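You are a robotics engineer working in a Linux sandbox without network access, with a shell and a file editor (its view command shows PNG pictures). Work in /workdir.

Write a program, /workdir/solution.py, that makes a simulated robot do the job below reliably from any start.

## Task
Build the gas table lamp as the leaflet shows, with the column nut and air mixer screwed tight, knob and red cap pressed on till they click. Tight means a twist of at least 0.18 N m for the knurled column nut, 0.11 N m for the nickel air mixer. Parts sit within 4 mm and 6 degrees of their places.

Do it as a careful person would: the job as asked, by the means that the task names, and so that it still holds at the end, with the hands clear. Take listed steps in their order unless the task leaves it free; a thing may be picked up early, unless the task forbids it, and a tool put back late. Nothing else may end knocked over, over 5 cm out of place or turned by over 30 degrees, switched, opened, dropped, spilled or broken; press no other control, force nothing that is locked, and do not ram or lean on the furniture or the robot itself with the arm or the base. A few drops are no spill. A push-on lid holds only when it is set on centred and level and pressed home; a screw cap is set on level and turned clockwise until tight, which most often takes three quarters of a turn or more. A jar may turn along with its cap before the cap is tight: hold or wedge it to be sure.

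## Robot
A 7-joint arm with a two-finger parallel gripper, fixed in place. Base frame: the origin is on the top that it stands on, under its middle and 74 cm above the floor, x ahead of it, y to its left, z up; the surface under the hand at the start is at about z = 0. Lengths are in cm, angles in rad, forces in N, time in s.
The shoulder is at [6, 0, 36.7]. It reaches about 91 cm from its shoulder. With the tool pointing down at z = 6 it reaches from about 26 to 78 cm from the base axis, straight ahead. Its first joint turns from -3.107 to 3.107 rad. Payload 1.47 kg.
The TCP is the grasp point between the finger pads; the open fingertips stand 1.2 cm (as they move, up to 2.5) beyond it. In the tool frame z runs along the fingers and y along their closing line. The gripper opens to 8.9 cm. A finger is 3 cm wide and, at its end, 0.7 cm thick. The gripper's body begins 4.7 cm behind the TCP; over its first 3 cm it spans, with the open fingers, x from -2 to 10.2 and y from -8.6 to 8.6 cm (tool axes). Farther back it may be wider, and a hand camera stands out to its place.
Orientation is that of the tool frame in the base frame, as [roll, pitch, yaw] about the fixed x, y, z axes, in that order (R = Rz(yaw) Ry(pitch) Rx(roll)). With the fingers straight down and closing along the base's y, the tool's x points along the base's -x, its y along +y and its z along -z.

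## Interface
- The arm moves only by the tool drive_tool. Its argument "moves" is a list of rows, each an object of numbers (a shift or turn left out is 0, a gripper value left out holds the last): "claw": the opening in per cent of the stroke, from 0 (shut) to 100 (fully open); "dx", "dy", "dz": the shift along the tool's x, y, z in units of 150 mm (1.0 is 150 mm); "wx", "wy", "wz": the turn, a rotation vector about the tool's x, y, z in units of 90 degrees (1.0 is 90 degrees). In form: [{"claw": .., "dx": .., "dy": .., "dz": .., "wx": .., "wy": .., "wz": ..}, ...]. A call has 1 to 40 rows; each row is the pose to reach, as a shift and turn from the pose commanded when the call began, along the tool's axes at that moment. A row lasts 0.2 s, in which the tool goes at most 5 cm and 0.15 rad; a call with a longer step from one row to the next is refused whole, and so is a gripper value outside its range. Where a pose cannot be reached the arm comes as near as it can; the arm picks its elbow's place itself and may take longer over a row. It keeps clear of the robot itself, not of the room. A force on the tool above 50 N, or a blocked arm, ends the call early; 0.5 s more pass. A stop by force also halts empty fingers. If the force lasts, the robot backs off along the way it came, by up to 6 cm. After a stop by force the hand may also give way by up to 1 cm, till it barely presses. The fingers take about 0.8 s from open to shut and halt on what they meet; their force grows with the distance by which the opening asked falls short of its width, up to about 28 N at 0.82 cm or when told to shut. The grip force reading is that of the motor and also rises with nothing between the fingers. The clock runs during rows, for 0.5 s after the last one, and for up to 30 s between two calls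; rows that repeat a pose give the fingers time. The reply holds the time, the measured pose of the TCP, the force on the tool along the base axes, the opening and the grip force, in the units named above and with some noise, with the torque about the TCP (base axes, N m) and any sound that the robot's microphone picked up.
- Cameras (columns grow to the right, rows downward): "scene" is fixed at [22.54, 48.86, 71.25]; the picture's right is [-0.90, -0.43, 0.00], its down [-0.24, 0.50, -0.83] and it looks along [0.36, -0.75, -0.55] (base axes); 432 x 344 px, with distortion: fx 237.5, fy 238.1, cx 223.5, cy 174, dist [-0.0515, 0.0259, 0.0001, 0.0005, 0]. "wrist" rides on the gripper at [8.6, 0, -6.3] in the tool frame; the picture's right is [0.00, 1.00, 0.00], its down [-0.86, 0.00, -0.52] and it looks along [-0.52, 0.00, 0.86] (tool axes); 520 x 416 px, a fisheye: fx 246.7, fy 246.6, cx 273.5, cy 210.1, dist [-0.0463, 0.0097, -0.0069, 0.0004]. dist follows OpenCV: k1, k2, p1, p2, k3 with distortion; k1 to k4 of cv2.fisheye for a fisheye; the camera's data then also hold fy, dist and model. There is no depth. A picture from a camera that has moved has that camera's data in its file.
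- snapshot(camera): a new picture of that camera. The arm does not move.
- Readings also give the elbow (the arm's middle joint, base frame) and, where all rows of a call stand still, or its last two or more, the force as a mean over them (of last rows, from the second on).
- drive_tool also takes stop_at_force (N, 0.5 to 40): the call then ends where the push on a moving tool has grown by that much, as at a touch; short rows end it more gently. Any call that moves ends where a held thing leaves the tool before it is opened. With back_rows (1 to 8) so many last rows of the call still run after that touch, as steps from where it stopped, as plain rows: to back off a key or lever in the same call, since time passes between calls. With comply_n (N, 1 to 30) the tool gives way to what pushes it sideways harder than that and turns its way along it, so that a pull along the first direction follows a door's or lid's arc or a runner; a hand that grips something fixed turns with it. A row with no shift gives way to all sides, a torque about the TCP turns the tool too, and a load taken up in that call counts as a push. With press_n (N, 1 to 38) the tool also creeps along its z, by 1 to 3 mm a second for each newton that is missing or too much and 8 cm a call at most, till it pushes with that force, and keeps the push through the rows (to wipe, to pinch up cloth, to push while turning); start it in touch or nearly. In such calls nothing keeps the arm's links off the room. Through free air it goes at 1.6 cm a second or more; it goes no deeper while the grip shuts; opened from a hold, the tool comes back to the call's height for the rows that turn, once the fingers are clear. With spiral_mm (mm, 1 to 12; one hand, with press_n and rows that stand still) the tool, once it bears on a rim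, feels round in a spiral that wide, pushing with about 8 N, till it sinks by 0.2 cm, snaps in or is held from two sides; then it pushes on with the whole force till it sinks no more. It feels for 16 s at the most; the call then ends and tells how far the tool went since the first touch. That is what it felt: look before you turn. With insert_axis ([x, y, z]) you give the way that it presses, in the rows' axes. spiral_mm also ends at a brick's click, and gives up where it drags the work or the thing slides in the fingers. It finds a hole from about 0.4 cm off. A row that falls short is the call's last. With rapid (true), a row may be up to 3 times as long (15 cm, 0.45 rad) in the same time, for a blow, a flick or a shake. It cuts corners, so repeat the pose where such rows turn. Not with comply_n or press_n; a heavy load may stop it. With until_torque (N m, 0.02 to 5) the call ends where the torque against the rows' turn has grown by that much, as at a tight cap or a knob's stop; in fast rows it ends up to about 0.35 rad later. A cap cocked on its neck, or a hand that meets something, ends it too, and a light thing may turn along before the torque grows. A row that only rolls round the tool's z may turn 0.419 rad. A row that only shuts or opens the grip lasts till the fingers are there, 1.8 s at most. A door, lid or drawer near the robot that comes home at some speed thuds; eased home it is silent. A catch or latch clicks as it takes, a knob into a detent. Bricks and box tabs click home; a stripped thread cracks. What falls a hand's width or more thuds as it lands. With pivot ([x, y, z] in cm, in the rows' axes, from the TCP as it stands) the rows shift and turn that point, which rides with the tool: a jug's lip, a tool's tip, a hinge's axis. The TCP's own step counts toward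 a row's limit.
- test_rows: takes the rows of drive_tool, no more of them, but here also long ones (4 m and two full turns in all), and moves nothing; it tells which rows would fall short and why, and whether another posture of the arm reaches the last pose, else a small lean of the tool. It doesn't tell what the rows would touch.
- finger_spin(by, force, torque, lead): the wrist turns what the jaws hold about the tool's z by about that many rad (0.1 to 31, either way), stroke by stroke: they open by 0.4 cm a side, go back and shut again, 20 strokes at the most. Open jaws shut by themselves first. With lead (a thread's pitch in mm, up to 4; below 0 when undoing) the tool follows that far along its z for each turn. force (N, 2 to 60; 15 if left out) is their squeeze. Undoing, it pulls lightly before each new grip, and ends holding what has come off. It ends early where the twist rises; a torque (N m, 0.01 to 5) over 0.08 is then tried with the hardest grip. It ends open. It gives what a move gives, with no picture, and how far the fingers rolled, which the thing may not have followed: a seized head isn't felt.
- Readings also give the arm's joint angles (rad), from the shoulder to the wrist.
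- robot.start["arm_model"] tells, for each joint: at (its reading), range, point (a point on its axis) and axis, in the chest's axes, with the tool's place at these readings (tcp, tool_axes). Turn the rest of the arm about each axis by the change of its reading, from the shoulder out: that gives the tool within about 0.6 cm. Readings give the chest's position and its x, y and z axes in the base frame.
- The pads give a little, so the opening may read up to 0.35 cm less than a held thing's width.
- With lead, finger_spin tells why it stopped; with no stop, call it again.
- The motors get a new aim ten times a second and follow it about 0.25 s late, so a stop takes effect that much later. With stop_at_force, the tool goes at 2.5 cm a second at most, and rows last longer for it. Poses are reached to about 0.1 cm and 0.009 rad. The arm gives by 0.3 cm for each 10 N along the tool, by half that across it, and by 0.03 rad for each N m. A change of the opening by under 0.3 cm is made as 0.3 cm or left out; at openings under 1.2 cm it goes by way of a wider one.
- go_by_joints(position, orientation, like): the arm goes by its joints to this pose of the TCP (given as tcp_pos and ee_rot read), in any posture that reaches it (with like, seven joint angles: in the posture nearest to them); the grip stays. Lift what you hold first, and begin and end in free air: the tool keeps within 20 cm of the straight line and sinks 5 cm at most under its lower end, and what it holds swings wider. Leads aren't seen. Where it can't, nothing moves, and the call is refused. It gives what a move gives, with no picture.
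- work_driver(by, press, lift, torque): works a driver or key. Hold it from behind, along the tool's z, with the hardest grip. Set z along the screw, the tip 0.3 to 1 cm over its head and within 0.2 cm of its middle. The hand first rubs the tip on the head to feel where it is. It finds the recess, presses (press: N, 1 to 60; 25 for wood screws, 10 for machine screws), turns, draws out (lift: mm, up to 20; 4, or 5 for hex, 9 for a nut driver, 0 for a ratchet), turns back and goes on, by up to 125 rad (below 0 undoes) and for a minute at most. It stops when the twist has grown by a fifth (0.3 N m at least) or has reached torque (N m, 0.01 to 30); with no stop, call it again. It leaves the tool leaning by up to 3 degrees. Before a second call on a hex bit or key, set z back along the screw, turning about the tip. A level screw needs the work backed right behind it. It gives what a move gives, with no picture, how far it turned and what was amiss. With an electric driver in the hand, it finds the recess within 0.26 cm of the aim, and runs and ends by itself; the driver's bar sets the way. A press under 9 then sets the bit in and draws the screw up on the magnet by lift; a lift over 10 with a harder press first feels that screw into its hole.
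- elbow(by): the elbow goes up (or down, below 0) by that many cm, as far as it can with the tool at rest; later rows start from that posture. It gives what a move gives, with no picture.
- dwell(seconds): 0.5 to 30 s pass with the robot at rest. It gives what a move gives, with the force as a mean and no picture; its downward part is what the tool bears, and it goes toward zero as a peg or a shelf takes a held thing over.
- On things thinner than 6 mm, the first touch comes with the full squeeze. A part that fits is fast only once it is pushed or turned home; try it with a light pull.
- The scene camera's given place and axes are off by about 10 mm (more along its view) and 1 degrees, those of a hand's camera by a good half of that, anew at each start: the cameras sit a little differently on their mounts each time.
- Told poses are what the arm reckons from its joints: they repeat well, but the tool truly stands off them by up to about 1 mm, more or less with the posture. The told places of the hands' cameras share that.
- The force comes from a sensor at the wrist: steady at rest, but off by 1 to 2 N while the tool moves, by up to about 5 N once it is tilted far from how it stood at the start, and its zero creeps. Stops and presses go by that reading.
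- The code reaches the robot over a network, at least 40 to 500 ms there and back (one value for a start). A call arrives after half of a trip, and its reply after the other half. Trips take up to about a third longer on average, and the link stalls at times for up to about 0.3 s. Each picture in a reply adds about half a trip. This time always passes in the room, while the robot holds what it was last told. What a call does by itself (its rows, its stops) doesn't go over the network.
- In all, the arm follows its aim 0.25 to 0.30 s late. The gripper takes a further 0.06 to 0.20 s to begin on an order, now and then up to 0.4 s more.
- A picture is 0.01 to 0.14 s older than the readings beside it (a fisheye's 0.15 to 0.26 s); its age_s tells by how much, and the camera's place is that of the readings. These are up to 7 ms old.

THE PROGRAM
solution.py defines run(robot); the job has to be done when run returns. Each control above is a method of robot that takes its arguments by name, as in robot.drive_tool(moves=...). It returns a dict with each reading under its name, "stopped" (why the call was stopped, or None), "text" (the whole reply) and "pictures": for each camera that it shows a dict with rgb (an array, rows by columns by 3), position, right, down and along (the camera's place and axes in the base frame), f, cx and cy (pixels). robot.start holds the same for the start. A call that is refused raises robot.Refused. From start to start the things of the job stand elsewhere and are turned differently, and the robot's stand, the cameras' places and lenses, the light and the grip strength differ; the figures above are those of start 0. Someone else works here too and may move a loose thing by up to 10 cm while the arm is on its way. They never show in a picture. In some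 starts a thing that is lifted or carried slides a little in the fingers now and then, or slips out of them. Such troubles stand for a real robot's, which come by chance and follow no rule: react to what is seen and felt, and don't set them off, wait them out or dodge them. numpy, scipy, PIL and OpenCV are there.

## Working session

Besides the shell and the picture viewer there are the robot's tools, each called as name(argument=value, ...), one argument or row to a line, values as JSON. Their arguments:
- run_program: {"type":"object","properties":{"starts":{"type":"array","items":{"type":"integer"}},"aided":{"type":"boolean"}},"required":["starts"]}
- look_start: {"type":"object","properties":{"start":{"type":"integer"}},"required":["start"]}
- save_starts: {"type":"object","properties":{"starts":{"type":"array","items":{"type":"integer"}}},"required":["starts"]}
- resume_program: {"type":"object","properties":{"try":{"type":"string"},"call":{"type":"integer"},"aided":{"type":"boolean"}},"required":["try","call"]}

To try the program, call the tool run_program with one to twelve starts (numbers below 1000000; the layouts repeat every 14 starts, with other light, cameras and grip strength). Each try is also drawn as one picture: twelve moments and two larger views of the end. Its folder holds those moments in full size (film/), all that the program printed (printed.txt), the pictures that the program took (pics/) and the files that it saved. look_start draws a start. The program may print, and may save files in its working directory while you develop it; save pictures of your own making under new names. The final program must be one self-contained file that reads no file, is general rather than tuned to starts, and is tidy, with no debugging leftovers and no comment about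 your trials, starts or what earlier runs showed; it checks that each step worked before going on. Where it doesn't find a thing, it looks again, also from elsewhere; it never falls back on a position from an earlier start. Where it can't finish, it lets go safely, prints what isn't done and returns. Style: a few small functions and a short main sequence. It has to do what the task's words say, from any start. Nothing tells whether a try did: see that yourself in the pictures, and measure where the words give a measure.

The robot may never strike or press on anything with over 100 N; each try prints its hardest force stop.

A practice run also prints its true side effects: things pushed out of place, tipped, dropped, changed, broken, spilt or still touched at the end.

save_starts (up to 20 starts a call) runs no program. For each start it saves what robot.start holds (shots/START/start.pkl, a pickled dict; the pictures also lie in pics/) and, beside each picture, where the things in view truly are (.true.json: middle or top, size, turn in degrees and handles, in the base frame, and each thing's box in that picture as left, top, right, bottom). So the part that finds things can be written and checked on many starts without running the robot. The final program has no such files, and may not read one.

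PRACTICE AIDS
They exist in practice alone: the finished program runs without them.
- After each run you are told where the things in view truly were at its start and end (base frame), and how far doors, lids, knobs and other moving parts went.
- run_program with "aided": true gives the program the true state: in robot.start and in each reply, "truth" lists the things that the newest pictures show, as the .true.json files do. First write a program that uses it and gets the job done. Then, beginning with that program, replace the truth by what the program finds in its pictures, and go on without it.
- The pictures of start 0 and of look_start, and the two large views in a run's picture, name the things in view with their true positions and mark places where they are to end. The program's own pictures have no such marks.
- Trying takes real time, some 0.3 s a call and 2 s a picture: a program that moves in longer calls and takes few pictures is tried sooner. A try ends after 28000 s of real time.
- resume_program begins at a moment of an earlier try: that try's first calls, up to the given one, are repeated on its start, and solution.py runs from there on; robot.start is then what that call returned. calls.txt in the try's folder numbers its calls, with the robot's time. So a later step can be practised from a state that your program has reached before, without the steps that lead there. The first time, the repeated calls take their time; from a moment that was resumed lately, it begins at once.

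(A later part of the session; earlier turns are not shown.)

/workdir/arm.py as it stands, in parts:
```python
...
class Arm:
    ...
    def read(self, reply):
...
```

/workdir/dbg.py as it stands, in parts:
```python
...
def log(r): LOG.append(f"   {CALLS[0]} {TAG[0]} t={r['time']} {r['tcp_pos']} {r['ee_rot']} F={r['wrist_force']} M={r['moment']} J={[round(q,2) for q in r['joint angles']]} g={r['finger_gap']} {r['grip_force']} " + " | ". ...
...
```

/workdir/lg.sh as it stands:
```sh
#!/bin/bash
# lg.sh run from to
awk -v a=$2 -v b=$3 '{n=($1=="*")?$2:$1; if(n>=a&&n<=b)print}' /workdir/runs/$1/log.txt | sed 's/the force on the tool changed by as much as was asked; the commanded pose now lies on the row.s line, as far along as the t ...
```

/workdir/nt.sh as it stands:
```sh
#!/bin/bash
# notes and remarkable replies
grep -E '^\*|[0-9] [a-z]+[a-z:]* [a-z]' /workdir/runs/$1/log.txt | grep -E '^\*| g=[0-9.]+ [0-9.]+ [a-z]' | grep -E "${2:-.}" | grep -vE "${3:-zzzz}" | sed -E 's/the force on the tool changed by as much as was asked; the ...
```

run_program(
  starts=[20,22,23,24,25,28,29,31,32,33],
  aided=true,
)

```text
start 20: the program ran to its end; ended at 1088 s after 494 calls; force stops 0; side effects: none; picture: runs/019_start20/film.png
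truly, at the start (base frame, cm): table lamp foot middle [32.8, -38.2, 5.1], turned -92.0 degrees; brass foot cover middle [21.4, -21.4, 1.6], turned -89.0 degrees; bronze spindle middle [19.9, -53.4, 1.9], turned -87.0 degrees; blue china ball middle [34.4, -59.8, 2.4], turned -87.0 degrees; copper collar middle [20.3, -60.0, 1.4], turned -87.0 degrees; air shutter ring middle [27.3, -59.6, 1.7], turned -87.0 degrees; blued mixing tube middle [42.1, -72.0, 3.3], turned -87.0 degrees; pierced gallery middle [31.4, -21.2, 1.8], turned -89.0 degrees; bronze burner head middle [27.7, -66.2, 1.9], turned -87.0 degrees; white lamp mantle middle [35.1, -72.4, 3.4], turned -87.0 degrees; shade carrier middle [23.6, -7.1, 1.5], turned -89.0 degrees; glass chimney middle [42.1, -60.7, 5.9], turned -87.0 degrees; green glass shade middle [38.8, -6.8, 4.3], turned -89.0 degrees; nickel shade crown middle [41.4, -21.1, 1.5], turned -89.0 degrees; copper smoke cowl middle [37.4, -52.4, 2.5], turned -87.0 degrees; knurled column nut middle [20.7, -66.6, 2.2], turned -87.0 degrees
truly, at the end (base frame, cm): table lamp foot middle [32.8, -38.2, 5.1], turned -92.0 degrees; brass foot cover middle [32.8, -36.8, 2.3], turned -88.0 degrees; white lamp mantle middle [32.9, -36.8, 19.1], turned -73.0 degrees; shade carrier middle [32.8, -36.8, 15.6], turned -102.0 degrees; glass chimney middle [32.9, -36.8, 20.1], turned -81.0 degrees; green glass shade middle [32.9, -36.8, 18.7], turned -131.0 degrees; nickel shade crown middle [32.9, -36.8, 21.8], turned -92.0 degrees; copper smoke cowl middle [32.9, -36.9, 25.9], turned -85.0 degrees; black gas knob middle [32.6, -43.0, 3.2], turned -67.0 degrees; gas table lamp leaflet middle [57.9, -40.8, 13.3], turned -90.0 degrees

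start 22: the program ran to its end; ended at 1350 s after 575 calls; force stops 0; side effects: none; picture: runs/019_start22/film.png
truly, at the start (base frame, cm): table lamp foot middle [34.0, -38.9, 5.1], turned -101.0 degrees; brass foot cover middle [21.3, -22.8, 1.6], turned -85.0 degrees; bronze spindle middle [21.3, -54.0, 1.9], turned -90.0 degrees; blue china ball middle [35.4, -61.2, 2.4], turned -90.0 degrees; copper collar middle [21.3, -60.6, 1.4], turned -90.0 degrees; air shutter ring middle [28.3, -60.6, 1.7], turned -90.0 degrees; blued mixing tube middle [42.3, -73.8, 3.3], turned -90.0 degrees; pierced gallery middle [31.3, -22.0, 1.8], turned -85.0 degrees; bronze burner head middle [28.3, -67.2, 1.9], turned -90.0 degrees; white lamp mantle middle [35.3, -73.8, 3.4], turned -90.0 degrees; shade carrier middle [22.5, -8.4, 1.5], turned -85.0 degrees; glass chimney middle [43.0, -62.6, 5.9], turned -90.0 degrees; green glass shade middle [37.6, -7.1, 4.3], turned -85.0 degrees; nickel shade crown middle [41.2, -21.1, 1.5], turned -85.0 degrees; copper smoke cowl middle [38.8, -54.0, 2.5], turned -90.0 degrees; knurled column nut middle [21.3, -67.2, 2.2], turned -90.0 degrees
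truly, at the end (base frame, cm): table lamp foot middle [34.0, -38.9, 5.1], turned -101.0 degrees; brass foot cover middle [34.2, -37.5, 2.3], turned -85.0 degrees; white lamp mantle middle [34.3, -37.6, 19.1], turned 15.0 degrees; shade carrier middle [34.3, -37.5, 15.6], turned -101.0 degrees; glass chimney middle [34.4, -37.5, 20.1], turned -84.0 degrees; green glass shade middle [34.4, -37.5, 18.7], turned -125.0 degrees; nickel shade crown middle [34.4, -37.5, 21.8], turned -87.0 degrees; copper smoke cowl middle [34.4, -37.4, 25.9], turned -84.0 degrees; black gas knob middle [33.1, -43.6, 3.2], turned -69.0 degrees; gas table lamp leaflet middle [57.7, -40.8, 13.3], turned -90.0 degrees
red cap: the arm fell short (stopped in row 4: the force on the tool changed by as much as was asked; the commanded pose now lies on the row's line, as far along as the tool got)
red cap: the arm fell short (stopped in row 4: the force on the tool changed by as much as was asked; the commanded pose now lies on the row's line, as far along as the tool got)
knob: the arm fell short (None)

start 23: the program ran to its end; ended at 1084 s after 494 calls; force stops 0; side effects: none; picture: runs/019_start23/film.png
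truly, at the start (base frame, cm): table lamp foot middle [25.7, -40.0, 5.1], turned -94.0 degrees; brass foot cover middle [16.8, -22.8, 1.6], turned -90.0 degrees; bronze spindle middle [16.3, -54.0, 1.9], turned -90.0 degrees; blue china ball middle [30.4, -61.2, 2.4], turned -90.0 degrees; copper collar middle [16.3, -60.6, 1.4], turned -90.0 degrees; air shutter ring middle [23.3, -60.6, 1.7], turned -90.0 degrees; blued mixing tube middle [37.3, -73.8, 3.3], turned -90.0 degrees; pierced gallery middle [26.8, -22.8, 1.8], turned -90.0 degrees; bronze burner head middle [23.3, -67.2, 1.9], turned -90.0 degrees; white lamp mantle middle [30.3, -73.8, 3.4], turned -90.0 degrees; shade carrier middle [19.2, -8.5, 1.5], turned -90.0 degrees; glass chimney middle [38.0, -62.6, 5.9], turned -90.0 degrees; green glass shade middle [34.4, -8.5, 4.3], turned -90.0 degrees; nickel shade crown middle [36.8, -22.8, 1.5], turned -90.0 degrees; copper smoke cowl middle [33.8, -54.0, 2.5], turned -90.0 degrees; knurled column nut middle [16.3, -67.2, 2.2], turned -90.0 degrees
truly, at the end (base frame, cm): table lamp foot middle [25.7, -40.0, 5.1], turned -93.0 degrees; brass foot cover middle [25.8, -38.5, 2.3], turned -89.0 degrees; blue china ball middle [25.9, -38.6, 6.5], turned 26.0 degrees; shade carrier middle [25.7, -38.5, 15.6], turned -130.0 degrees; glass chimney middle [25.8, -38.5, 20.1], turned -90.0 degrees; green glass shade middle [25.8, -38.5, 18.7], turned -136.0 degrees; nickel shade crown middle [25.8, -38.5, 21.8], turned -106.0 degrees; copper smoke cowl middle [25.8, -38.5, 25.9], turned -90.0 degrees; black gas knob middle [25.5, -44.7, 3.2], turned -74.0 degrees; gas table lamp leaflet middle [52.6, -40.5, 13.3], turned -89.0 degrees

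start 24: the program ran to its end; ended at 1177 s after 535 calls; force stops 0; side effects: none; picture: runs/019_start24/film.png
truly, at the start (base frame, cm): table lamp foot middle [30.3, -39.2, 5.1], turned -88.0 degrees; brass foot cover middle [20.3, -22.1, 1.6], turned -91.0 degrees; bronze spindle middle [20.6, -54.0, 1.9], turned -92.0 degrees; blue china ball middle [34.5, -61.6, 2.4], turned -92.0 degrees; copper collar middle [20.4, -60.6, 1.4], turned -92.0 degrees; air shutter ring middle [27.4, -60.8, 1.7], turned -92.0 degrees; blued mixing tube middle [41.0, -74.4, 3.3], turned -92.0 degrees; pierced gallery middle [30.3, -22.4, 1.8], turned -91.0 degrees; bronze burner head middle [27.2, -67.4, 1.9], turned -92.0 degrees; white lamp mantle middle [34.0, -74.2, 3.4], turned -92.0 degrees; shade carrier middle [23.0, -7.9, 1.5], turned -91.0 degrees; glass chimney middle [42.1, -63.2, 5.9], turned -92.0 degrees; green glass shade middle [38.2, -8.2, 4.3], turned -91.0 degrees; nickel shade crown middle [40.3, -22.6, 1.5], turned -91.0 degrees; copper smoke cowl middle [38.1, -54.5, 2.5], turned -92.0 degrees; knurled column nut middle [20.2, -67.2, 2.2], turned -92.0 degrees
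truly, at the end (base frame, cm): table lamp foot middle [30.3, -39.2, 5.1], turned -88.0 degrees; brass foot cover middle [30.2, -37.8, 2.3], turned -90.0 degrees; blue china ball middle [30.3, -37.8, 6.5], turned 26.0 degrees; white lamp mantle middle [30.3, -37.8, 19.1], turned -10.0 degrees; shade carrier middle [30.3, -37.7, 15.6], turned -114.0 degrees; glass chimney middle [30.3, -37.8, 20.1], turned -89.0 degrees; green glass shade middle [30.3, -37.7, 18.7], turned -134.0 degrees; nickel shade crown middle [30.3, -37.7, 21.8], turned -35.0 degrees; copper smoke cowl middle [30.3, -37.8, 25.9], turned -90.0 degrees; black gas knob middle [30.5, -44.0, 3.2], turned -73.0 degrees; gas table lamp leaflet middle [57.1, -37.9, 13.3], turned -90.0 degrees
gallery: it slipped out of the fingers
gallery: it slipped out of the fingers
burner head: it slipped out of the fingers

start 25: the program ran to its end; ended at 1060 s after 495 calls; force stops 0; side effects: none; picture: runs/019_start25/film.png
truly, at the start (base frame, cm): table lamp foot middle [30.6, -38.4, 5.1], turned -87.0 degrees; brass foot cover middle [21.1, -21.5, 1.6], turned -90.0 degrees; bronze spindle middle [20.9, -54.5, 1.9], turned -92.0 degrees; blue china ball middle [34.8, -62.1, 2.4], turned -92.0 degrees; copper collar middle [20.7, -61.1, 1.4], turned -92.0 degrees; air shutter ring middle [27.7, -61.3, 1.7], turned -92.0 degrees; blued mixing tube middle [41.3, -74.9, 3.3], turned -92.0 degrees; pierced gallery middle [31.1, -21.4, 1.8], turned -90.0 degrees; bronze burner head middle [27.5, -67.9, 1.9], turned -92.0 degrees; white lamp mantle middle [34.3, -74.7, 3.4], turned -92.0 degrees; shade carrier middle [23.5, -7.2, 1.5], turned -90.0 degrees; glass chimney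 middle [42.3, -63.7, 5.9], turned -92.0 degrees; green glass shade middle [38.7, -7.1, 4.3], turned -90.0 degrees; nickel shade crown middle [41.1, -21.4, 1.5], turned -90.0 degrees; copper smoke cowl middle [38.4, -55.0, 2.5], turned -92.0 degrees; knurled column nut middle [20.5, -67.7, 2.2], turned -92.0 degrees
truly, at the end (base frame, cm): table lamp foot middle [30.6, -38.4, 5.1], turned -87.0 degrees; brass foot cover middle [30.5, -37.0, 2.3], turned -90.0 degrees; blue china ball middle [30.5, -37.0, 6.5], turned 26.0 degrees; white lamp mantle middle [30.5, -37.0, 19.1], turned -9.0 degrees; shade carrier middle [30.6, -36.9, 15.6], turned -114.0 degrees; glass chimney middle [30.6, -36.9, 20.1], turned -88.0 degrees; green glass shade middle [30.7, -36.9, 18.7], turned -133.0 degrees; nickel shade crown middle [30.7, -36.9, 21.8], turned -94.0 degrees; copper smoke cowl middle [30.7, -37.0, 25.9], turned -89.0 degrees; black gas knob middle [30.8, -43.2, 3.2], turned -93.0 degrees; gas table lamp leaflet middle [57.3, -38.1, 13.3], turned -91.0 degrees

start 28: the program ran to its end; ended at 291 s after 152 calls; force stops 0; side effects: none; picture: runs/019_start28/film.png
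truly, at the start (base frame, cm): table lamp foot middle [33.2, -40.5, 5.1], turned -91.0 degrees; brass foot cover middle [19.0, -22.6, 1.6], turned -97.0 degrees; bronze spindle middle [19.2, -53.7, 1.9], turned -90.0 degrees; blue china ball middle [33.3, -61.0, 2.4], turned -90.0 degrees; copper collar middle [19.2, -60.3, 1.4], turned -90.0 degrees; air shutter ring middle [26.2, -60.3, 1.7], turned -90.0 degrees; blued mixing tube middle [40.1, -73.6, 3.3], turned -90.0 degrees; pierced gallery middle [29.0, -23.7, 1.8], turned -97.0 degrees; bronze burner head middle [26.2, -66.9, 1.9], turned -90.0 degrees; white lamp mantle middle [33.1, -73.6, 3.4], turned -90.0 degrees; shade carrier middle [23.1, -8.6, 1.5], turned -97.0 degrees; glass chimney middle [40.9, -62.4, 5.9], turned -90.0 degrees; green glass shade middle [38.2, -10.4, 4.3], turned -97.0 degrees; nickel shade crown middle [38.9, -24.9, 1.5], turned -97.0 degrees; copper smoke cowl middle [36.7, -53.8, 2.5], turned -90.0 degrees; knurled column nut middle [19.2, -66.9, 2.2], turned -90.0 degrees
truly, at the end (base frame, cm): table lamp foot middle [33.2, -40.5, 5.1], turned -91.0 degrees; brass foot cover middle [19.0, -22.6, 1.6], turned -97.0 degrees; bronze spindle middle [19.2, -53.7, 1.9], turned -90.0 degrees; blue china ball middle [33.3, -61.0, 2.4], turned -90.0 degrees; copper collar middle [19.2, -60.3, 1.4], turned -90.0 degrees; air shutter ring middle [26.2, -60.3, 1.7], turned -90.0 degrees; pierced gallery middle [29.0, -23.7, 1.8], turned -97.0 degrees; bronze burner head middle [26.2, -66.9, 1.9], turned -90.0 degrees; white lamp mantle middle [33.1, -73.6, 3.4], turned -90.0 degrees; shade carrier middle [23.1, -8.6, 1.5], turned -97.0 degrees; glass chimney middle [40.9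, -62.4, 5.9], turned -90.0 degrees; green glass shade middle [38.2, -10.4, 4.3], turned -97.0 degrees; nickel shade crown middle [38.9, -24.9, 1.5], turned -97.0 degrees; copper smoke cowl middle [36.7, -53.8, 2.5], turned -90.0 degrees; knurled column nut middle [19.2, -66.9, 2.2], turned -90.0 degrees; nickel air mixer middle [26.2, -53.7, 2.3], turned -90.0 degrees
knob: the arm fell short (None)
knob: the arm fell short (None)
knob: the arm fell short (None)
knob: the arm fell short (None)
knob: the arm fell short (None)
knob: the arm fell short (None)
Stopped: the knob could not be fitted. Not done: knob, foot cover, spindle, china ball, collar, column nut, air mixer, shutter ring, mixing tube, gallery, burner head, mantle, shade carrier, chimney, shade, shade crown, smoke cowl.

start 29: the program ran to its end; ended at 1424 s after 578 calls; force stops 0; side effects: none; picture: runs/019_start29/film.png
truly, at the start (base frame, cm): table lamp foot middle [33.4, -39.5, 5.1], turned -97.0 degrees; brass foot cover middle [20.6, -21.7, 1.6], turned -90.0 degrees; bronze spindle middle [20.8, -54.7, 1.9], turned -89.0 degrees; blue china ball middle [35.1, -61.5, 2.4], turned -89.0 degrees; copper collar middle [21.0, -61.3, 1.4], turned -89.0 degrees; air shutter ring middle [28.0, -61.1, 1.7], turned -89.0 degrees; blued mixing tube middle [42.3, -74.0, 3.3], turned -89.0 degrees; pierced gallery middle [30.6, -21.8, 1.8], turned -90.0 degrees; bronze burner head middle [28.1, -67.7, 1.9], turned -89.0 degrees; white lamp mantle middle [35.3, -74.1, 3.4], turned -89.0 degrees; shade carrier middle [23.1, -7.4, 1.5], turned -90.0 degrees; glass chimney middle [42.7, -62.8, 5.9], turned -89.0 degrees; green glass shade middle [38.3, -7.5, 4.3],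 turned -90.0 degrees; nickel shade crown middle [40.6, -21.8, 1.5], turned -90.0 degrees; copper smoke cowl middle [38.3, -54.3, 2.5], turned -89.0 degrees; knurled column nut middle [21.1, -67.9, 2.2], turned -89.0 degrees
truly, at the end (base frame, cm): table lamp foot middle [33.4, -39.5, 5.1], turned -97.0 degrees; brass foot cover middle [33.6, -38.1, 2.3], turned -87.0 degrees; bronze spindle middle [33.6, -38.1, 4.0], turned -63.0 degrees; blue china ball middle [33.6, -38.1, 6.5], turned 32.0 degrees; copper collar middle [33.6, -38.1, 8.5], turned -67.0 degrees; air shutter ring middle [33.6, -38.1, 11.8], turned -60.0 degrees; pierced gallery middle [33.5, -38.1, 15.5], turned -101.0 degrees; white lamp mantle middle [33.6, -38.0, 19.1], turned -5.0 degrees; shade carrier middle [33.5, -38.1, 15.6], turned -99.0 degrees; glass chimney middle [42.4, -62.5, 5.9], turned -83.0 degrees; green glass shade middle [38.3, -7.5, 4.3], turned -90.0 degrees; nickel shade crown middle [40.6, -21.8, 1.5], turned -90.0 degrees; copper smoke cowl middle [38.3, -54.3, 2.5], turned -89.0 degrees; black gas knob middle [32.8, -44.3, 3.2], turned -69.0 degrees; lamp burner parts board middle [31.5, -64.4, 1.0], turned -89.0 degrees; gas table lamp leaflet middle [57.0, -39.0, 13.3], turned -90.0 degrees
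chimney: it does not go in
chimney: it does not go in
chimney: it does not go in
chimney: it does not go in
chimney: it does not go in
chimney: it does not go in
Stopped: the chimney could not be fitted. Not done: chimney, shade, shade crown, smoke cowl.

start 31: the program ran to its end; ended at 1493 s after 689 calls; force stops 0; side effects: none; picture: runs/019_start31/film.png
truly, at the start (base frame, cm): table lamp foot middle [34.4, -38.5, 5.1], turned -82.0 degrees; brass foot cover middle [19.8, -21.5, 1.6], turned -93.0 degrees; bronze spindle middle [20.5, -53.1, 1.9], turned -93.0 degrees; blue china ball middle [34.1, -61.1, 2.4], turned -93.0 degrees; copper collar middle [20.1, -59.7, 1.4], turned -93.0 degrees; air shutter ring middle [27.1, -60.1, 1.7], turned -93.0 degrees; blued mixing tube middle [40.4, -74.0, 3.3], turned -93.0 degrees; pierced gallery middle [29.8, -22.1, 1.8], turned -93.0 degrees; bronze burner head middle [26.7, -66.7, 1.9], turned -93.0 degrees; white lamp mantle middle [33.4, -73.7, 3.4], turned -93.0 degrees; shade carrier middle [23.0, -7.4, 1.5], turned -93.0 degrees; glass chimney middle [41.7, -62.9, 5.9], turned -93.0 degrees; green glass shade middle [38.2, -8.3, 4.3], turned -93.0 degrees; nickel shade crown middle [39.8, -22.7, 1.5], turned -93.0 degrees; copper smoke cowl middle [37.9, -54.1, 2.5], turned -93.0 degrees; knurled column nut middle [19.7, -66.3, 2.2], turned -93.0 degrees
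truly, at the end (base frame, cm): table lamp foot middle [34.5, -38.5, 5.1], turned -82.0 degrees; brass foot cover middle [34.3, -37.1, 2.3], turned -87.0 degrees; blue china ball middle [34.3, -37.2, 6.5], turned 29.0 degrees; white lamp mantle middle [34.3, -37.1, 19.1], turned -76.0 degrees; shade carrier middle [34.3, -37.2, 15.6], turned -103.0 degrees; glass chimney middle [34.4, -37.1, 20.1], turned -89.0 degrees; green glass shade middle [34.4, -37.1, 18.7], turned -132.0 degrees; nickel shade crown middle [34.4, -37.2, 21.8], turned -92.0 degrees; copper smoke cowl middle [34.4, -37.1, 25.9], turned -87.0 degrees; black gas knob middle [35.1, -43.3, 3.2], turned -100.0 degrees; gas table lamp leaflet middle [57.8, -38.0, 13.3], turned -88.0 degrees
foot cover: it slipped out of the fingers
foot cover: it is not to be found
foot cover: it is not to be found

start 32: the program ran to its end; ended at 1221 s after 487 calls; force stops 0; side effects: none; picture: runs/019_start32/film.png
truly, at the start (base frame, cm): table lamp foot middle [33.7, -33.4, 5.1], turned -85.0 degrees; brass foot cover middle [20.4, -18.6, 1.6], turned -90.0 degrees; bronze spindle middle [20.1, -47.9, 1.9], turned -88.0 degrees; blue china ball middle [34.4, -54.8, 2.4], turned -88.0 degrees; copper collar middle [20.3, -54.5, 1.4], turned -88.0 degrees; air shutter ring middle [27.3, -54.4, 1.7], turned -88.0 degrees; blued mixing tube middle [41.6, -67.2, 3.3], turned -88.0 degrees; pierced gallery middle [30.4, -18.5, 1.8], turned -90.0 degrees; bronze burner head middle [27.4, -60.9, 1.9], turned -88.0 degrees; white lamp mantle middle [34.6, -67.4, 3.4], turned -88.0 degrees; shade carrier middle [22.7, -4.3, 1.5], turned -90.0 degrees; glass chimney middle [42.0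, -56.0, 5.9], turned -88.0 degrees; green glass shade middle [37.9, -4.2, 4.3], turned -90.0 degrees; nickel shade crown middle [40.4, -18.5, 1.5], turned -90.0 degrees; copper smoke cowl middle [37.6, -47.5, 2.5], turned -88.0 degrees; knurled column nut middle [20.4, -61.1, 2.2], turned -88.0 degrees
truly, at the end (base frame, cm): table lamp foot middle [33.7, -33.4, 5.1], turned -85.0 degrees; brass foot cover middle [33.5, -32.0, 2.3], turned -85.0 degrees; white lamp mantle middle [33.6, -32.0, 19.1], turned -91.0 degrees; shade carrier middle [33.6, -32.0, 15.6], turned -85.0 degrees; glass chimney middle [33.7, -32.0, 20.1], turned -81.0 degrees; green glass shade middle [33.7, -31.9, 18.7], turned -132.0 degrees; nickel shade crown middle [33.7, -32.0, 21.8], turned -81.0 degrees; copper smoke cowl middle [33.7, -32.0, 25.9], turned -81.0 degrees; black gas knob middle [34.1, -38.2, 3.2], turned -84.0 degrees; gas table lamp leaflet middle [57.7, -34.0, 13.3], turned -91.0 degrees

start 33: the program ran to its end; ended at 1241 s after 489 calls; force stops 0; side effects: none; picture: runs/019_start33/film.png
truly, at the start (base frame, cm): table lamp foot middle [31.1, -38.9, 5.1], turned -85.0 degrees; brass foot cover middle [21.3, -22.3, 1.6], turned -88.0 degrees; bronze spindle middle [21.3, -54.0, 1.9], turned -90.0 degrees; blue china ball middle [35.4, -61.2, 2.4], turned -90.0 degrees; copper collar middle [21.3, -60.6, 1.4], turned -90.0 degrees; air shutter ring middle [28.3, -60.6, 1.7], turned -90.0 degrees; blued mixing tube middle [42.3, -73.8, 3.3], turned -90.0 degrees; pierced gallery middle [31.3, -21.9, 1.8], turned -88.0 degrees; bronze burner head middle [28.3, -67.2, 1.9], turned -90.0 degrees; white lamp mantle middle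 [35.3, -73.8, 3.4], turned -90.0 degrees; shade carrier middle [23.2, -7.9, 1.5], turned -88.0 degrees; glass chimney middle [43.0, -62.6, 5.9], turned -90.0 degrees; green glass shade middle [38.4, -7.4, 4.3], turned -88.0 degrees; nickel shade crown middle [41.3, -21.6, 1.5], turned -88.0 degrees; copper smoke cowl middle [38.8, -54.0, 2.5], turned -90.0 degrees; knurled column nut middle [21.3, -67.2, 2.2], turned -90.0 degrees
truly, at the end (base frame, cm): table lamp foot middle [31.1, -38.9, 5.1], turned -85.0 degrees; brass foot cover middle [31.0, -37.5, 2.3], turned -91.0 degrees; blue china ball middle [31.0, -37.5, 6.5], turned 27.0 degrees; white lamp mantle middle [31.1, -37.5, 19.1], turned -148.0 degrees; shade carrier middle [31.0, -37.5, 15.6], turned -120.0 degrees; glass chimney middle [31.1, -37.5, 20.1], turned -86.0 degrees; green glass shade middle [31.1, -37.4, 18.7], turned -131.0 degrees; nickel shade crown middle [31.1, -37.4, 21.8], turned -53.0 degrees; copper smoke cowl middle [31.1, -37.5, 25.9], turned -89.0 degrees; black gas knob middle [31.6, -43.6, 3.2], turned -72.0 degrees; gas table lamp leaflet middle [58.3, -38.6, 13.3], turned -90.0 degrees
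```

```bash
cd /workdir; python3 sm.py 019 | tr -d "'" | cut -c1-1500
```

```text
== 019_start20 * 24 [ 8.57 0.32 -6.29 -0.42 -0.43 1.53] 19 [(0.9, shade), (0.93, gallery), (0.96, mixing tube)]
   373 mantle slide [0.2, 0.38]; mantle rest [0.04, -0.02, -0.23]
   spin [(nut, 19, 12.08, ), (nut, 19, 11.77, ), (nut, 4, 12.08, S), (mix, 19, 13.93, ), (mix, 6, 13.9, S)] press [15.5, 12.3]
== 019_start22 * 26 [ 8.85 -0.24 -6.86 -0.43 -0.43 1.53] 19 [(0.85, gallery), (0.85, mixing tube), (0.86, shutter ring)]
   cap rest [0.12, -0.19, 1.03]; 53 cap TROUBLE the arm fell short (stopped in row 4: the force on the tool changed by as much as was asked; the commanded pose now lies on the rows line, as; 62 cap lamp [ 34.22 -37.5 0. ] [ 34.27 -37.55 0. ] 0.56; cap seat [0.43, 0.5, 1.17]; 66 cap TROUBLE the arm fell short (stopped in row 4: the force on the tool changed by as much as was asked; the commanded pose now lies on the rows line, as; 75 cap lamp [ 34.27 -37.55 0. ] [ 34.23 -37.54 0. ] 0.53; cap seat [0.4, 0.49, 1.33]; cap:pick room [110.0, 0.0, 0.13]; 80 cap doubt 0.37; cap:pick room [110.0, 0.0, 0.13]; cap:put room [-20.0, 0.0, -0.28]; cap rest [0.02, -0.01, -0.41]; knob rest [0.07, -0.27, 0.06]; 147 knob TROUBLE the arm fell short (None); 156 knob lamp [ 34.23 -37.54 0. ] [ 34.25 -37.54 0. ] 0.51; knob seat [-0.16, 0.72, 1.18]; shade seat [-0.03, 0.6, 0.89, 15.3, 22.2, 0.0]
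   spin [(nut, 19, 12.0, ), (nut, 18, 11.83, S), (mix, 19, 13.92, ), (mix, 6, 13.95, S)] press [15.3, 25.5]
== 019_start23 * 26 [ 7.92 -0.04 -6.18 -0.43 -0.42 1.52] 19 [(0.75, mixing tube), (0.86, shutter ring), (0.88, mantle)]
   knob rest [0.08, -0.28, 0.04]; knob seat [-0.3, 0.82, 1.19]; shade seat [-0.13, 0.61, 0.98, 15.3, 22.1, 0.0]
   spin [(nut, 19, 12.06, ), (nut, 18, 11.66, S), (mix, 19, 13.87, ), (mix, 6, 13.89, S)] press [22.6, 17.2]
== 019_start24 * 26 [ 8.37 -0.52 -5.9 -0.44 -0.43 1.52] 19 [(0.72, mixing tube), (0.84, shade), (0.85, gallery)]
   knob rest [0.19, -0.11, 0.04]; 320 gallery TROUBLE it slipped out of the fingers; 333 gallery TROUBLE it slipped out of the fingers; 371 head TROUBLE it slipped out of the fingers; 413 mantle slide [0.15, 0.43]; mantle rest [0.13, -0.11, -0.16]; 44 red cap:lower OFF [-0.06, 0.05, -0.08, 4.0]; 320 gallery:put OFF [0.4, 0.33, 18.45, 0.0]; 333 gallery:gripped OFF [0.08, -0.01, 2.68, 0.0]; 371 burner head:gripped OFF [-0.1, -0.15, 3.91, 0.0]; SPIRAL 302 mixing tube:lower; heard thud 320 gallery:put t=809.7
   spin [(nut, 19, 12.17, ), (nut, 19, 12.04, S), (mix, 19, 13.94, ), (mix, 6, 14.05, S)] press [22.3, 16.0]
== 019_start25 * 26 [ 9.52 -0.66 -6.9 -0.43 -0.44 1.53] 19 [(0.87, column nut), (0.88, shutter ring), (0.93, red cap)]
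   
   spin [(nut, 19, 11.96, ), (nut, 18, 11.73, S), (mix, 19, 13.78, ), (mix, 6, 13.9, S)] press [23.7, 21.4]
== 019_start28 * 26 [ 8.74 -0.07 -5.97 -0.43 -0.43 1.53] 19 [(0.83, mixing tube), (0.89, shade), (0.9, mantle)]
   knob rest [0.13, -0.25, 0.08]; 97 knob TROUBLE the arm fell short (None); 99 knob TROUBLE the arm fell short (None); 108 knob lamp [ 33.28 -39.06 0. ] [ 33.25 -39.1 0. ] 0.51; knob seat [0.28, 1.09, 0.87, 2.0, 5.3, 6.0]; 122 knob TROUBLE the arm fell short (None); 124 knob TROUBLE the arm fell short (None); 133 knob lamp [ 33.25 -39.1 0. ] [ 33.25 -39.12 0. ] 0.53; knob seat [0.35, 1.14, 0.77, 2.0, 5.4, 7.0]; 147 knob TROUBLE the arm fell short (None); 149 knob TROUBLE the arm fell short (None)
   spin [] press [15.0, 42.3]
== 019_start29 * 28 [ 9.2 -0.07 -6.41 -0.42 -0.42 1.53] 19 [(0.73, mixing tube), (0.76, gallery), (0.8, shade)]
   spindle rest [0.0, -0.02, 4.32]; spindle seat [-0.03, 0.58, 1.12, 3.0, 5.0, 0.0]; 267 ring doubt -0.02; 282 ring search [(shutter ring,  ([ 28.05, -61.09, 0.9 ]),  ([ 19.85, -58.36, 0.9 ]))] [(shutter ring, 0.92)]; 324 tube slide [0.22, 0.32]; tube rest [0.02, -0.09, -0.26]; head rest [0.07, -0.07, 0.16]; 458 chimney TROUBLE it does not go in; 466 chimney lamp [ 33.8 -37.94 0. ] [ 33.62 -38.07 0. ] 0.33; 480 chimney TROUBLE it does not go in; 488 chimney lamp [ 33.69 -37.95 0. ] [ 33.71 -38.03 0. ] 0.33; 502 chimney TROUBLE it does not go in; 512 chimney lamp [ 33.76 -37.96 0. ] [ 33.7 -38.01 0. ] 0.33; 526 chimney TROUBLE it does not go in; 535 chimney lamp [ 33.78 -37.94 0. ] [ 33.67 -38.03 0. ] 0.33; 548 chimney TROUBLE it does not go in; 557 chimney lamp [ 33.73 -37.91 0. ] [ 33.65 -38.05 0. ] 0.34; 570 chimney TROUBLE it does not go in; 326 mixing tube:lower OFF [0.13, -0.02, -0.22, 0.0]; 442 chimney:gripped OFF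 [-0.17, 0.13, 1.66, 0.0]; 460 chimney:stock OFF [0.12, 0.12, 1.6, 6.0]; 467 chimney:put OFF [-0.36, 0.15, 1.66, 2.0]; 482 chimney:stock OFF [0.08, 0.09, 1.59, 6.0]; 489 chimney:put OFF [-0.35, 0.12, 1.59, 2.0]; 504 chimney:stock OFF [0.05, 0.07, 1.48, 6.0]; 513 chimney:put OFF [-0.44, 0.15, 1.52, 2.0]; 519 chimney:lower OFF [-0.22, 0.15, 1.51, 1.0]; 528 chimney:stock OFF [0.12, 0.08, 1.44, 5.0]; 536 chimney:put OFF [-0.33, 0.09, 1.42, 2.0]; 550 chimney:stock OFF [0.1, 0.03, 1.39, 5.0]; 558 chimney:put OFF [-0.33, 0.08, 1.4, 2.0]; SPIRAL 456 chimney:lower t=109
   spin [(nut, 19, 12.02, ), (nut, 18, 11.87, S), (mix, 19, 13.68, ), (mix, 6, 13.91, S)] press [14.3, 27.5]
== 019_start31 * 24 [ 8.65 -0.08 -6.56 -0.42 -0.42 1.52] 19 [(0.9, gallery), (0.9, shade), (0.91, red cap)]
   111 cover TROUBLE it slipped out of the fingers; 180 cover TROUBLE it is not to be found; 247 cover TROUBLE it is not to be found; 288 cover search [(foot cover,  ([ 20.17, -21.92, 0.9 ]),  ([ 19.54, -21.33, 0.9 ]))] [(foot cover, 0.87)]; 111 foot cover:put OFF [-1.03, 0.29, 12.88, 0.0]
   spin [(nut, 19, 12.07, ), (nut, 19, 11.87, S), (mix, 19, 13.87, ), (mix, 6, 14.06, S)] press [16.2, 26.4]
== 019_start32 * 24 [ 8.26 0.39 -5.26 -0.43 -0.43 1.53] 19 [(0.65, mixing tube), (0.72, shade), (0.82, gallery)]
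   cap:put room [0.0, 0.0, -0.29]; shade seat [-0.1, 0.59, 0.88, 15.3, 22.2, 0.0]
   spin [(nut, 19, 12.25, ), (nut, 18, 12.17, S), (mix, 19, 13.91, ), (mix, 6, 13.9, S)] press [15.3, 16.9]
== 019_start33 * 26 [ 9.48 0.03 -7.11 -0.42 -0.43 1.53] 19 [(0.79, gallery), (0.82, shade), (0.84, mixing tube)]
   head seat [-0.17, 0.59, 0.94, 16.2, 18.2, 0.0]
   spin [(nut, 19, 12.1, ), (nut, 18, 11.88, S), (mix, 19, 14.03, ), (mix, 6, 13.89, S)] press [14.5, 22.1]
```

```bash
cd /workdir && ./nt.sh 019_start28 knob zzz 260 | head -14; ./nt.sh 019_start22 'knob|cap' 'pressed' 260 | head -30
```

```text
* 31 red cap:pick there red cap 1.22 red cap 1.22 knob 0.95 china ball 0.82 collar 1.05 column nut 1.15 shutter ring 0.87 mixing tube 1.05 burner head 0.50 mantle 1.08 red cap 0.86
* 59 knob:pick grip 10.00 8 room 1.03
* 65 knob:pick there knob 1.03 knob 1.03 collar 0.91 column nut 0.90 shutter ring 0.85 burner head 0.76 mantle 1.02 knob 0.51
* 68 knob:pick gap 2.59 grip [-0.7 -0.02 4.13]
* 70 knob:put grip 0.00 8 room 1.00
* 77 knob:put whole [33.16 -45.33 0. ] 0.47 [0.58 0.46]
* 77 knob:put mate [33.09 -45.19 -0. ]
* 80 knob:lower rest [0.13 -0.25 0.08]
* 81 knob:press grip 0.00 0 room 2.71
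* 89 knob:press pressed 0.13 6.80 0
* 90 knob:press pressed 0.11 12.30 0
* 91 knob:press pressed 0.08 17.60 0
* 92 knob:press pressed 0.06 21.30 0
* 93 knob:press pressed 0.03 27.70 0
* 26 red cap:pick grip 10.00 16 room 1.23
* 31 red cap:pick there red cap 1.16 red cap 1.16 knob 0.86 china ball 0.84 collar 0.94 column nut 1.09 shutter ring 0.98 mixing tube 1.03 burner head 0.41 mantle 1.00 red cap 0.73
* 34 red cap:pick gap 1.27 grip [-1.01 0.02 3.04]
* 36 red cap:put grip -10.00 16 room 0.72
* 42 red cap:put whole [35.22 -32.39 0. ] 0.39 [0.54 0.3]
* 42 red cap:put mate [35.22 -32.41 0. ]
* 44 red cap:lower down [35.3 -32.51 3.09] [0.7 0.3 -0.3]
* 46 red cap:lower down [35.34 -32.61 3.06] [0.9 0.5 -0.5]
* 47 red cap:lower rest [0.12 -0.19 1.03]
* 48 red cap:press grip -10.00 0 room 0.78
* 53 red cap:press TROUBLE the arm fell short (stopped in row 4: FSTOP)
* 62 red cap:stock lamp [34.22 -37.5 0. ] [34.27 -37.55 0. ] 0.56
* 62 red cap:stock over seat 0.43 0.50 1.17 []
* 62 red cap:press grip -10.00 0 room 0.78
* 66 red cap:press TROUBLE the arm fell short (stopped in row 4: FSTOP)
* 75 red cap:stock lamp [34.27 -37.55 0. ] [34.23 -37.54 0. ] 0.53
* 75 red cap:stock over seat 0.40 0.49 1.33 []
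* 75 red cap:pick grip 110.00 0 room 0.13
* 80 red cap:pick doubt red cap 0.74 red cap 0.74 gallery 1.07 red cap 0.37
* 80 red cap:pick grip 110.00 0 room 0.13
* 86 red cap:pick there red cap 0.71 red cap 0.31
* 89 red cap:pick gap 1.67 grip [0. -0.07 3.27]
* 91 red cap:put grip -20.00 0 room -0.28
* 97 red cap:put whole [35.19 -32.43 0. ] 0.42 [0.54 0.36]
* 97 red cap:put mate [35.19 -32.43 0. ]
* 100 red cap:lower rest [0.02 -0.01 -0.41]
* 101 red cap:press grip -10.00 0 room 0.78
 110 red cap:press g=0.0 22.2 heard: snap
* 114 red cap:check over seat -0.02 0.78 0.96 []
* 114 knob:pick grip 0.00 12 room 0.99
```

```bash
cd /workdir && python3 - <<'E'
import re,glob
o={}
for d in sorted(glob.glob('runs/01[3-9]*')):
    try: L=open(d+'/log.txt').read().split('\n')
    except: continue
    for l in L:
        m=re.match(r'\* \d+ ([a-z ]*):pick gap (\S+) grip \[\s*(\S+)',l)
        if m: o.setdefault(m[1],[]).append((float(m[3]),float(m[2])))
for k,v in o.items():
    import numpy as np
    c=[g for a,g in v if abs(a)<.35]
    print(k.ljust(14),len(v),(min(c),max(c)) if c else '',' '.join(f'{a}:{g}' for a,g in sorted(v) if abs(a)>.55)[:330])
E
./lg.sh 019_start28 76 100 200 | cut -d' ' -f2-
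```

```text
red cap        27 (1.28, 1.67) -1.09:1.32 -1.08:1.36 -1.04:1.31 -1.04:1.32 -1.04:1.35 -1.03:1.27 -1.02:1.27 -1.02:1.32 -1.01:1.27 -0.6:1.27 -0.59:1.28 -0.59:1.33 -0.58:1.39 -0.57:1.33 -0.56:1.33 -0.56:1.35
knob           26 (2.55, 2.56) -1.36:2.55 -1.15:2.57 -1.12:2.61 -1.11:2.55 -1.11:2.55 -1.08:2.57 -0.73:2.56 -0.71:2.6 -0.7:2.57 -0.7:2.59 -0.68:2.57 -0.67:2.56 -0.65:2.56 -0.64:2.59 -0.64:2.6 -0.63:2.6 -0.63:2.6 -0.62:2.59 -0.62:2.61 -0.61:2.6
foot cover     24 (5.67, 5.81) 
spindle        23 (2.43, 2.49) 
china ball     22 (4.47, 4.56) 
collar         22 (2.75, 2.79) 
column nut     22 (2.55, 2.61) 
air mixer      22 (2.39, 2.42) 
shutter ring   22 (2.94, 3.01) 
mixing tube    21  -2.84:1.36 -2.76:1.36 -2.67:1.36 -2.66:1.35 -2.65:1.36 -2.59:1.36 -2.59:1.36 -2.59:1.37 -2.58:1.39 -2.57:1.35 -2.57:1.36 -2.57:1.36 -2.56:1.4 -2.45:1.4 -2.34:1.41 -2.27:1.4 -2.18:1.41 -2.04:1.41 -1.81:1.36 -1.35:1.4 -0.89:1.41
gallery        23 (5.15, 5.21) 
burner head    21 (1.95, 2.01) 
mantle         20 (2.73, 2.73) -1.13:2.73 -1.12:2.67 -1.11:2.67 -1.11:2.68 -1.1:2.73 -1.07:2.67 -1.01:2.67 -1.01:2.72 -0.86:2.68 -0.85:2.67 -0.85:2.68 -0.85:2.73 -0.84:2.68 -0.8:2.68 -0.79:2.67 -0.78:2.67 -0.66:2.68
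shade carrier  21 (5.87, 5.87) 0.57:5.87 0.74:5.88 0.76:5.87 0.76:5.88 0.8:5.89 0.83:5.87 0.83:5.88 0.87:5.88 0.87:5.89 1.03:5.88 1.1:5.87
chimney        22 (4.44, 4.45) -0.83:4.43 -0.82:4.45 -0.81:4.44 -0.8:4.44 -0.79:4.44 -0.75:4.43 -0.69:4.45 -0.67:4.43 -0.64:4.44 -0.64:4.45 -0.63:4.44 -0.63:4.44 -0.62:4.46 -0.61:4.43 -0.6:4.44 -0.6:4.44 -0.58:4.44
shade          19 (5.35, 5.4) 
shade crown    20 (5.87, 5.93) 
smoke cowl     20 (1.35, 1.41) 
76 knob:put t=160.5 [33.18 -45.38 9.22] [-3.136 -0.14 -1.028] F=[-0.1 0.2 -0.4] M=[-0.02 -0.03 -0.01] J=[-0.84 0.54 -0.18 2.13 0.26 0.36 -0.2] g=2.59 27.8 
77 knob:put whole [ 33.16 -45.33 0. ] 0.47 [0.58 0.46]
77 knob:put mate [ 33.09 -45.19 -0. ]
78 knob:lower t=162.7 [33.22 -45.34 7.86] [-3.136 -0.14 -1.028] F=[0.1 0.4 -0.2] M=[-0.06 0.01 -0.01] J=[-0.85 0.57 -0.16 2.12 0.27 0.33 -0.2] g=2.59 28.2 
79 knob:lower t=163.8 [33.13 -45.34 7.85] [-3.136 -0.14 -1.028] F=[-0.1 0.3 0.0] M=[-0.04 -0.02 -0.01] J=[-0.85 0.57 -0.16 2.12 0.27 0.33 -0.21] g=2.59 27.4 
80 knob:lower t=168.7 [33.25 -45.54 6.37] [-3.136 -0.144 -1.028] F=[-1.5 0.9 11.6] M=[0.0 0.02 0.0] J=[-0.87 0.61 -0.14 2.11 0.28 0.29 -0.22] g=2.59 27.5 
80 knob:lower rest [ 0.13 -0.25 0.08]
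81 knob:lower t=170.4 [33.24 -45.53 6.36] [-3.136 -0.146 -1.028] F=[-0.4 0.3 -0.1] M=[-0.04 -0.07 0.0] J=[-0.87 0.61 -0.14 2.11 0.28 0.29 -0.22] g=3.55 0.0 
81 knob:press grip 0.00 0 room 2.71
82 knob:press t=172.1 [33.07 -45.29 8.46] [-3.14 -0.14 -1.028] F=[-0.2 -0.1 0.2] M=[0.02 -0.03 -0.01] J=[-0.84 0.55 -0.17 2.13 0.27 0.34 -0.2] g=3.55 0.1 
83 knob:press t=173.3 [33.13 -45.28 15.89] [-3.14 -0.141 -1.026] F=[-0.3 0.3 0.2] M=[-0.03 -0.05 0.0] J=[-0.78 0.37 -0.25 2.14 0.19 0.5 -0.14] g=0.0 22.5 
84 knob:press t=174.6 [33.11 -45.18 15.96] [3.14 0.004 -1.033] F=[-0.1 -0.2 0.0] M=[0.04 -0.03 0.0] J=[-0.78 0.44 -0.26 2.0 0.16 0.73 -0.11] g=0.0 22.8 
85 knob:press t=176.1 [33.07 -45.2 8.97] [3.14 0.002 -1.033] F=[0.0 0.1 -0.1] M=[0.0 -0.01 -0.01] J=[-0.81 0.59 -0.22 2.0 0.22 0.58 -0.15] g=0.0 22.6 
86 knob:press t=177.6 [33.15 -45.2 8.08] [3.14 0.002 -1.033] F=[-0.2 0.2 0.1] M=[-0.02 -0.04 0.0] J=[-0.81 0.61 -0.22 2.0 0.23 0.56 -0.15] g=0.0 22.6 
87 knob:press t=178.7 [33.05 -45.23 8.09] [3.14 0.002 -1.033] F=[-0.2 -0.1 -0.3] M=[0.02 -0.04 0.0] J=[-0.81 0.61 -0.22 2.0 0.23 0.56 -0.16] g=0.0 22.3 
88 knob:press t=180.9 [33.03 -45.12 7.65] [3.14 0.002 -1.033] F=[-0.4 0.4 0.3] M=[-0.03 -0.03 0.01] J=[-0.82 0.62 -0.21 2.0 0.23 0.55 -0.16] g=0.0 22.6 stopped in row 8: FSTOP
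89 knob:press t=182.2 [33.05 -45.21 7.66] [-3.141 0.003 -1.032] F=[-1.9 3.2 6.8] M=[0.13 0.04 0.0] J=[-0.82 0.62 -0.21 1.99 0.23 0.56 -0.16] g=0.0 21.7 
89 knob:press pressed 0.13 6.80 0
90 knob:press t=183.6 [33.11 -45.29 7.64] [-3.142 0.005 -1.033] F=[-2.8 4.7 12.3] M=[0.2 0.11 -0.01] J=[-0.82 0.62 -0.21 1.99 0.23 0.56 -0.16] g=0.0 22.4 
90 knob:press pressed 0.11 12.30 0
91 knob:press t=184.9 [33.19 -45.36 7.61] [-3.142 0.004 -1.033] F=[-3.7 6.2 17.6] M=[0.24 0.14 -0.01] J=[-0.82 0.62 -0.21 1.98 0.24 0.56 -0.16] g=0.0 22.4 
91 knob:press pressed 0.08 17.60 0
92 knob:press t=186.2 [33.21 -45.38 7.59] [-3.142 0.004 -1.033] F=[-4.5 7.1 21.3] M=[0.31 0.18 0.0] J=[-0.82 0.63 -0.21 1.98 0.24 0.56 -0.16] g=0.0 21.9 
92 knob:press pressed 0.06 21.30 0
93 knob:press t=187.5 [33.22 -45.45 7.56] [3.142 0.007 -1.033] F=[-5.9 10.1 27.7] M=[0.41 0.25 -0.01] J=[-0.82 0.63 -0.21 1.98 0.24 0.56 -0.16] g=0.0 22.1 
93 knob:press pressed 0.03 27.70 0
94 knob:press t=188.8 [33.22 -45.46 7.53] [3.142 0.005 -1.033] F=[-6.8 11.2 33.0] M=[0.49 0.31 0.02] J=[-0.82 0.63 -0.21 1.98 0.24 0.56 -0.16] g=0.0 22.0 
94 knob:press pressed 0.00 33.00 0
95 knob:press t=190.1 [33.23 -45.47 7.52] [-3.142 0.007 -1.035] F=[-8.3 13.8 39.5] M=[0.61 0.36 0.01] J=[-0.82 0.63 -0.21 1.98 0.24 0.56 -0.16] g=0.0 22.1 
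95 knob:press pressed -0.01 39.50 0
96 knob:press t=191.2 [33.23 -45.47 7.51] [-3.14 0.009 -1.035] F=[-7.6 15.1 41.6] M=[0.64 0.37 -0.03] J=[-0.82 0.63 -0.21 1.98 0.24 0.57 -0.16] g=0.0 21.7 
96 knob:press pressed -0.02 41.60 0
97 knob:press t=192.7 [33.22 -45.43 7.54] [3.141 -0.009 -1.033] F=[-0.6 0.5 17.3] M=[0.08 0.06 -0.02] J=[-0.82 0.62 -0.21 2.0 0.24 0.54 -0.16] g=0.0 22.0 
97 knob:press TROUBLE the arm fell short (None)
98 knob:stock t=194.9 [33.16 -45.34 7.62] [3.141 -0.009 -1.033] F=[-0.3 0.0 -0.2] M=[0.01 -0.05 0.0] J=[-0.82 0.62 -0.21 2.0 0.24 0.54 -0.16] g=3.79 0.1 
99 knob:stock t=196.6 [32.96 -44.94 8.38] [-3.14 -0.002 -1.033] F=[-0.3 0.0 -0.2] M=[0.0 -0.05 -0.01] J=[-0.81 0.59 -0.22 2.01 0.23 0.56 -0.16] g=3.79 0.0 
99 knob:stock TROUBLE the arm fell short (None)
100 knob:stock t=197.5 [32.96 -44.94 8.38] [-3.14 -0.002 -1.033] F=[-0.2 -0.1 -0.1] M=[0.01 -0.05 -0.01] J=[-0.81 0.59 -0.22 2.01 0.23 0.56 -0.16] g=3.79 0.2 
```

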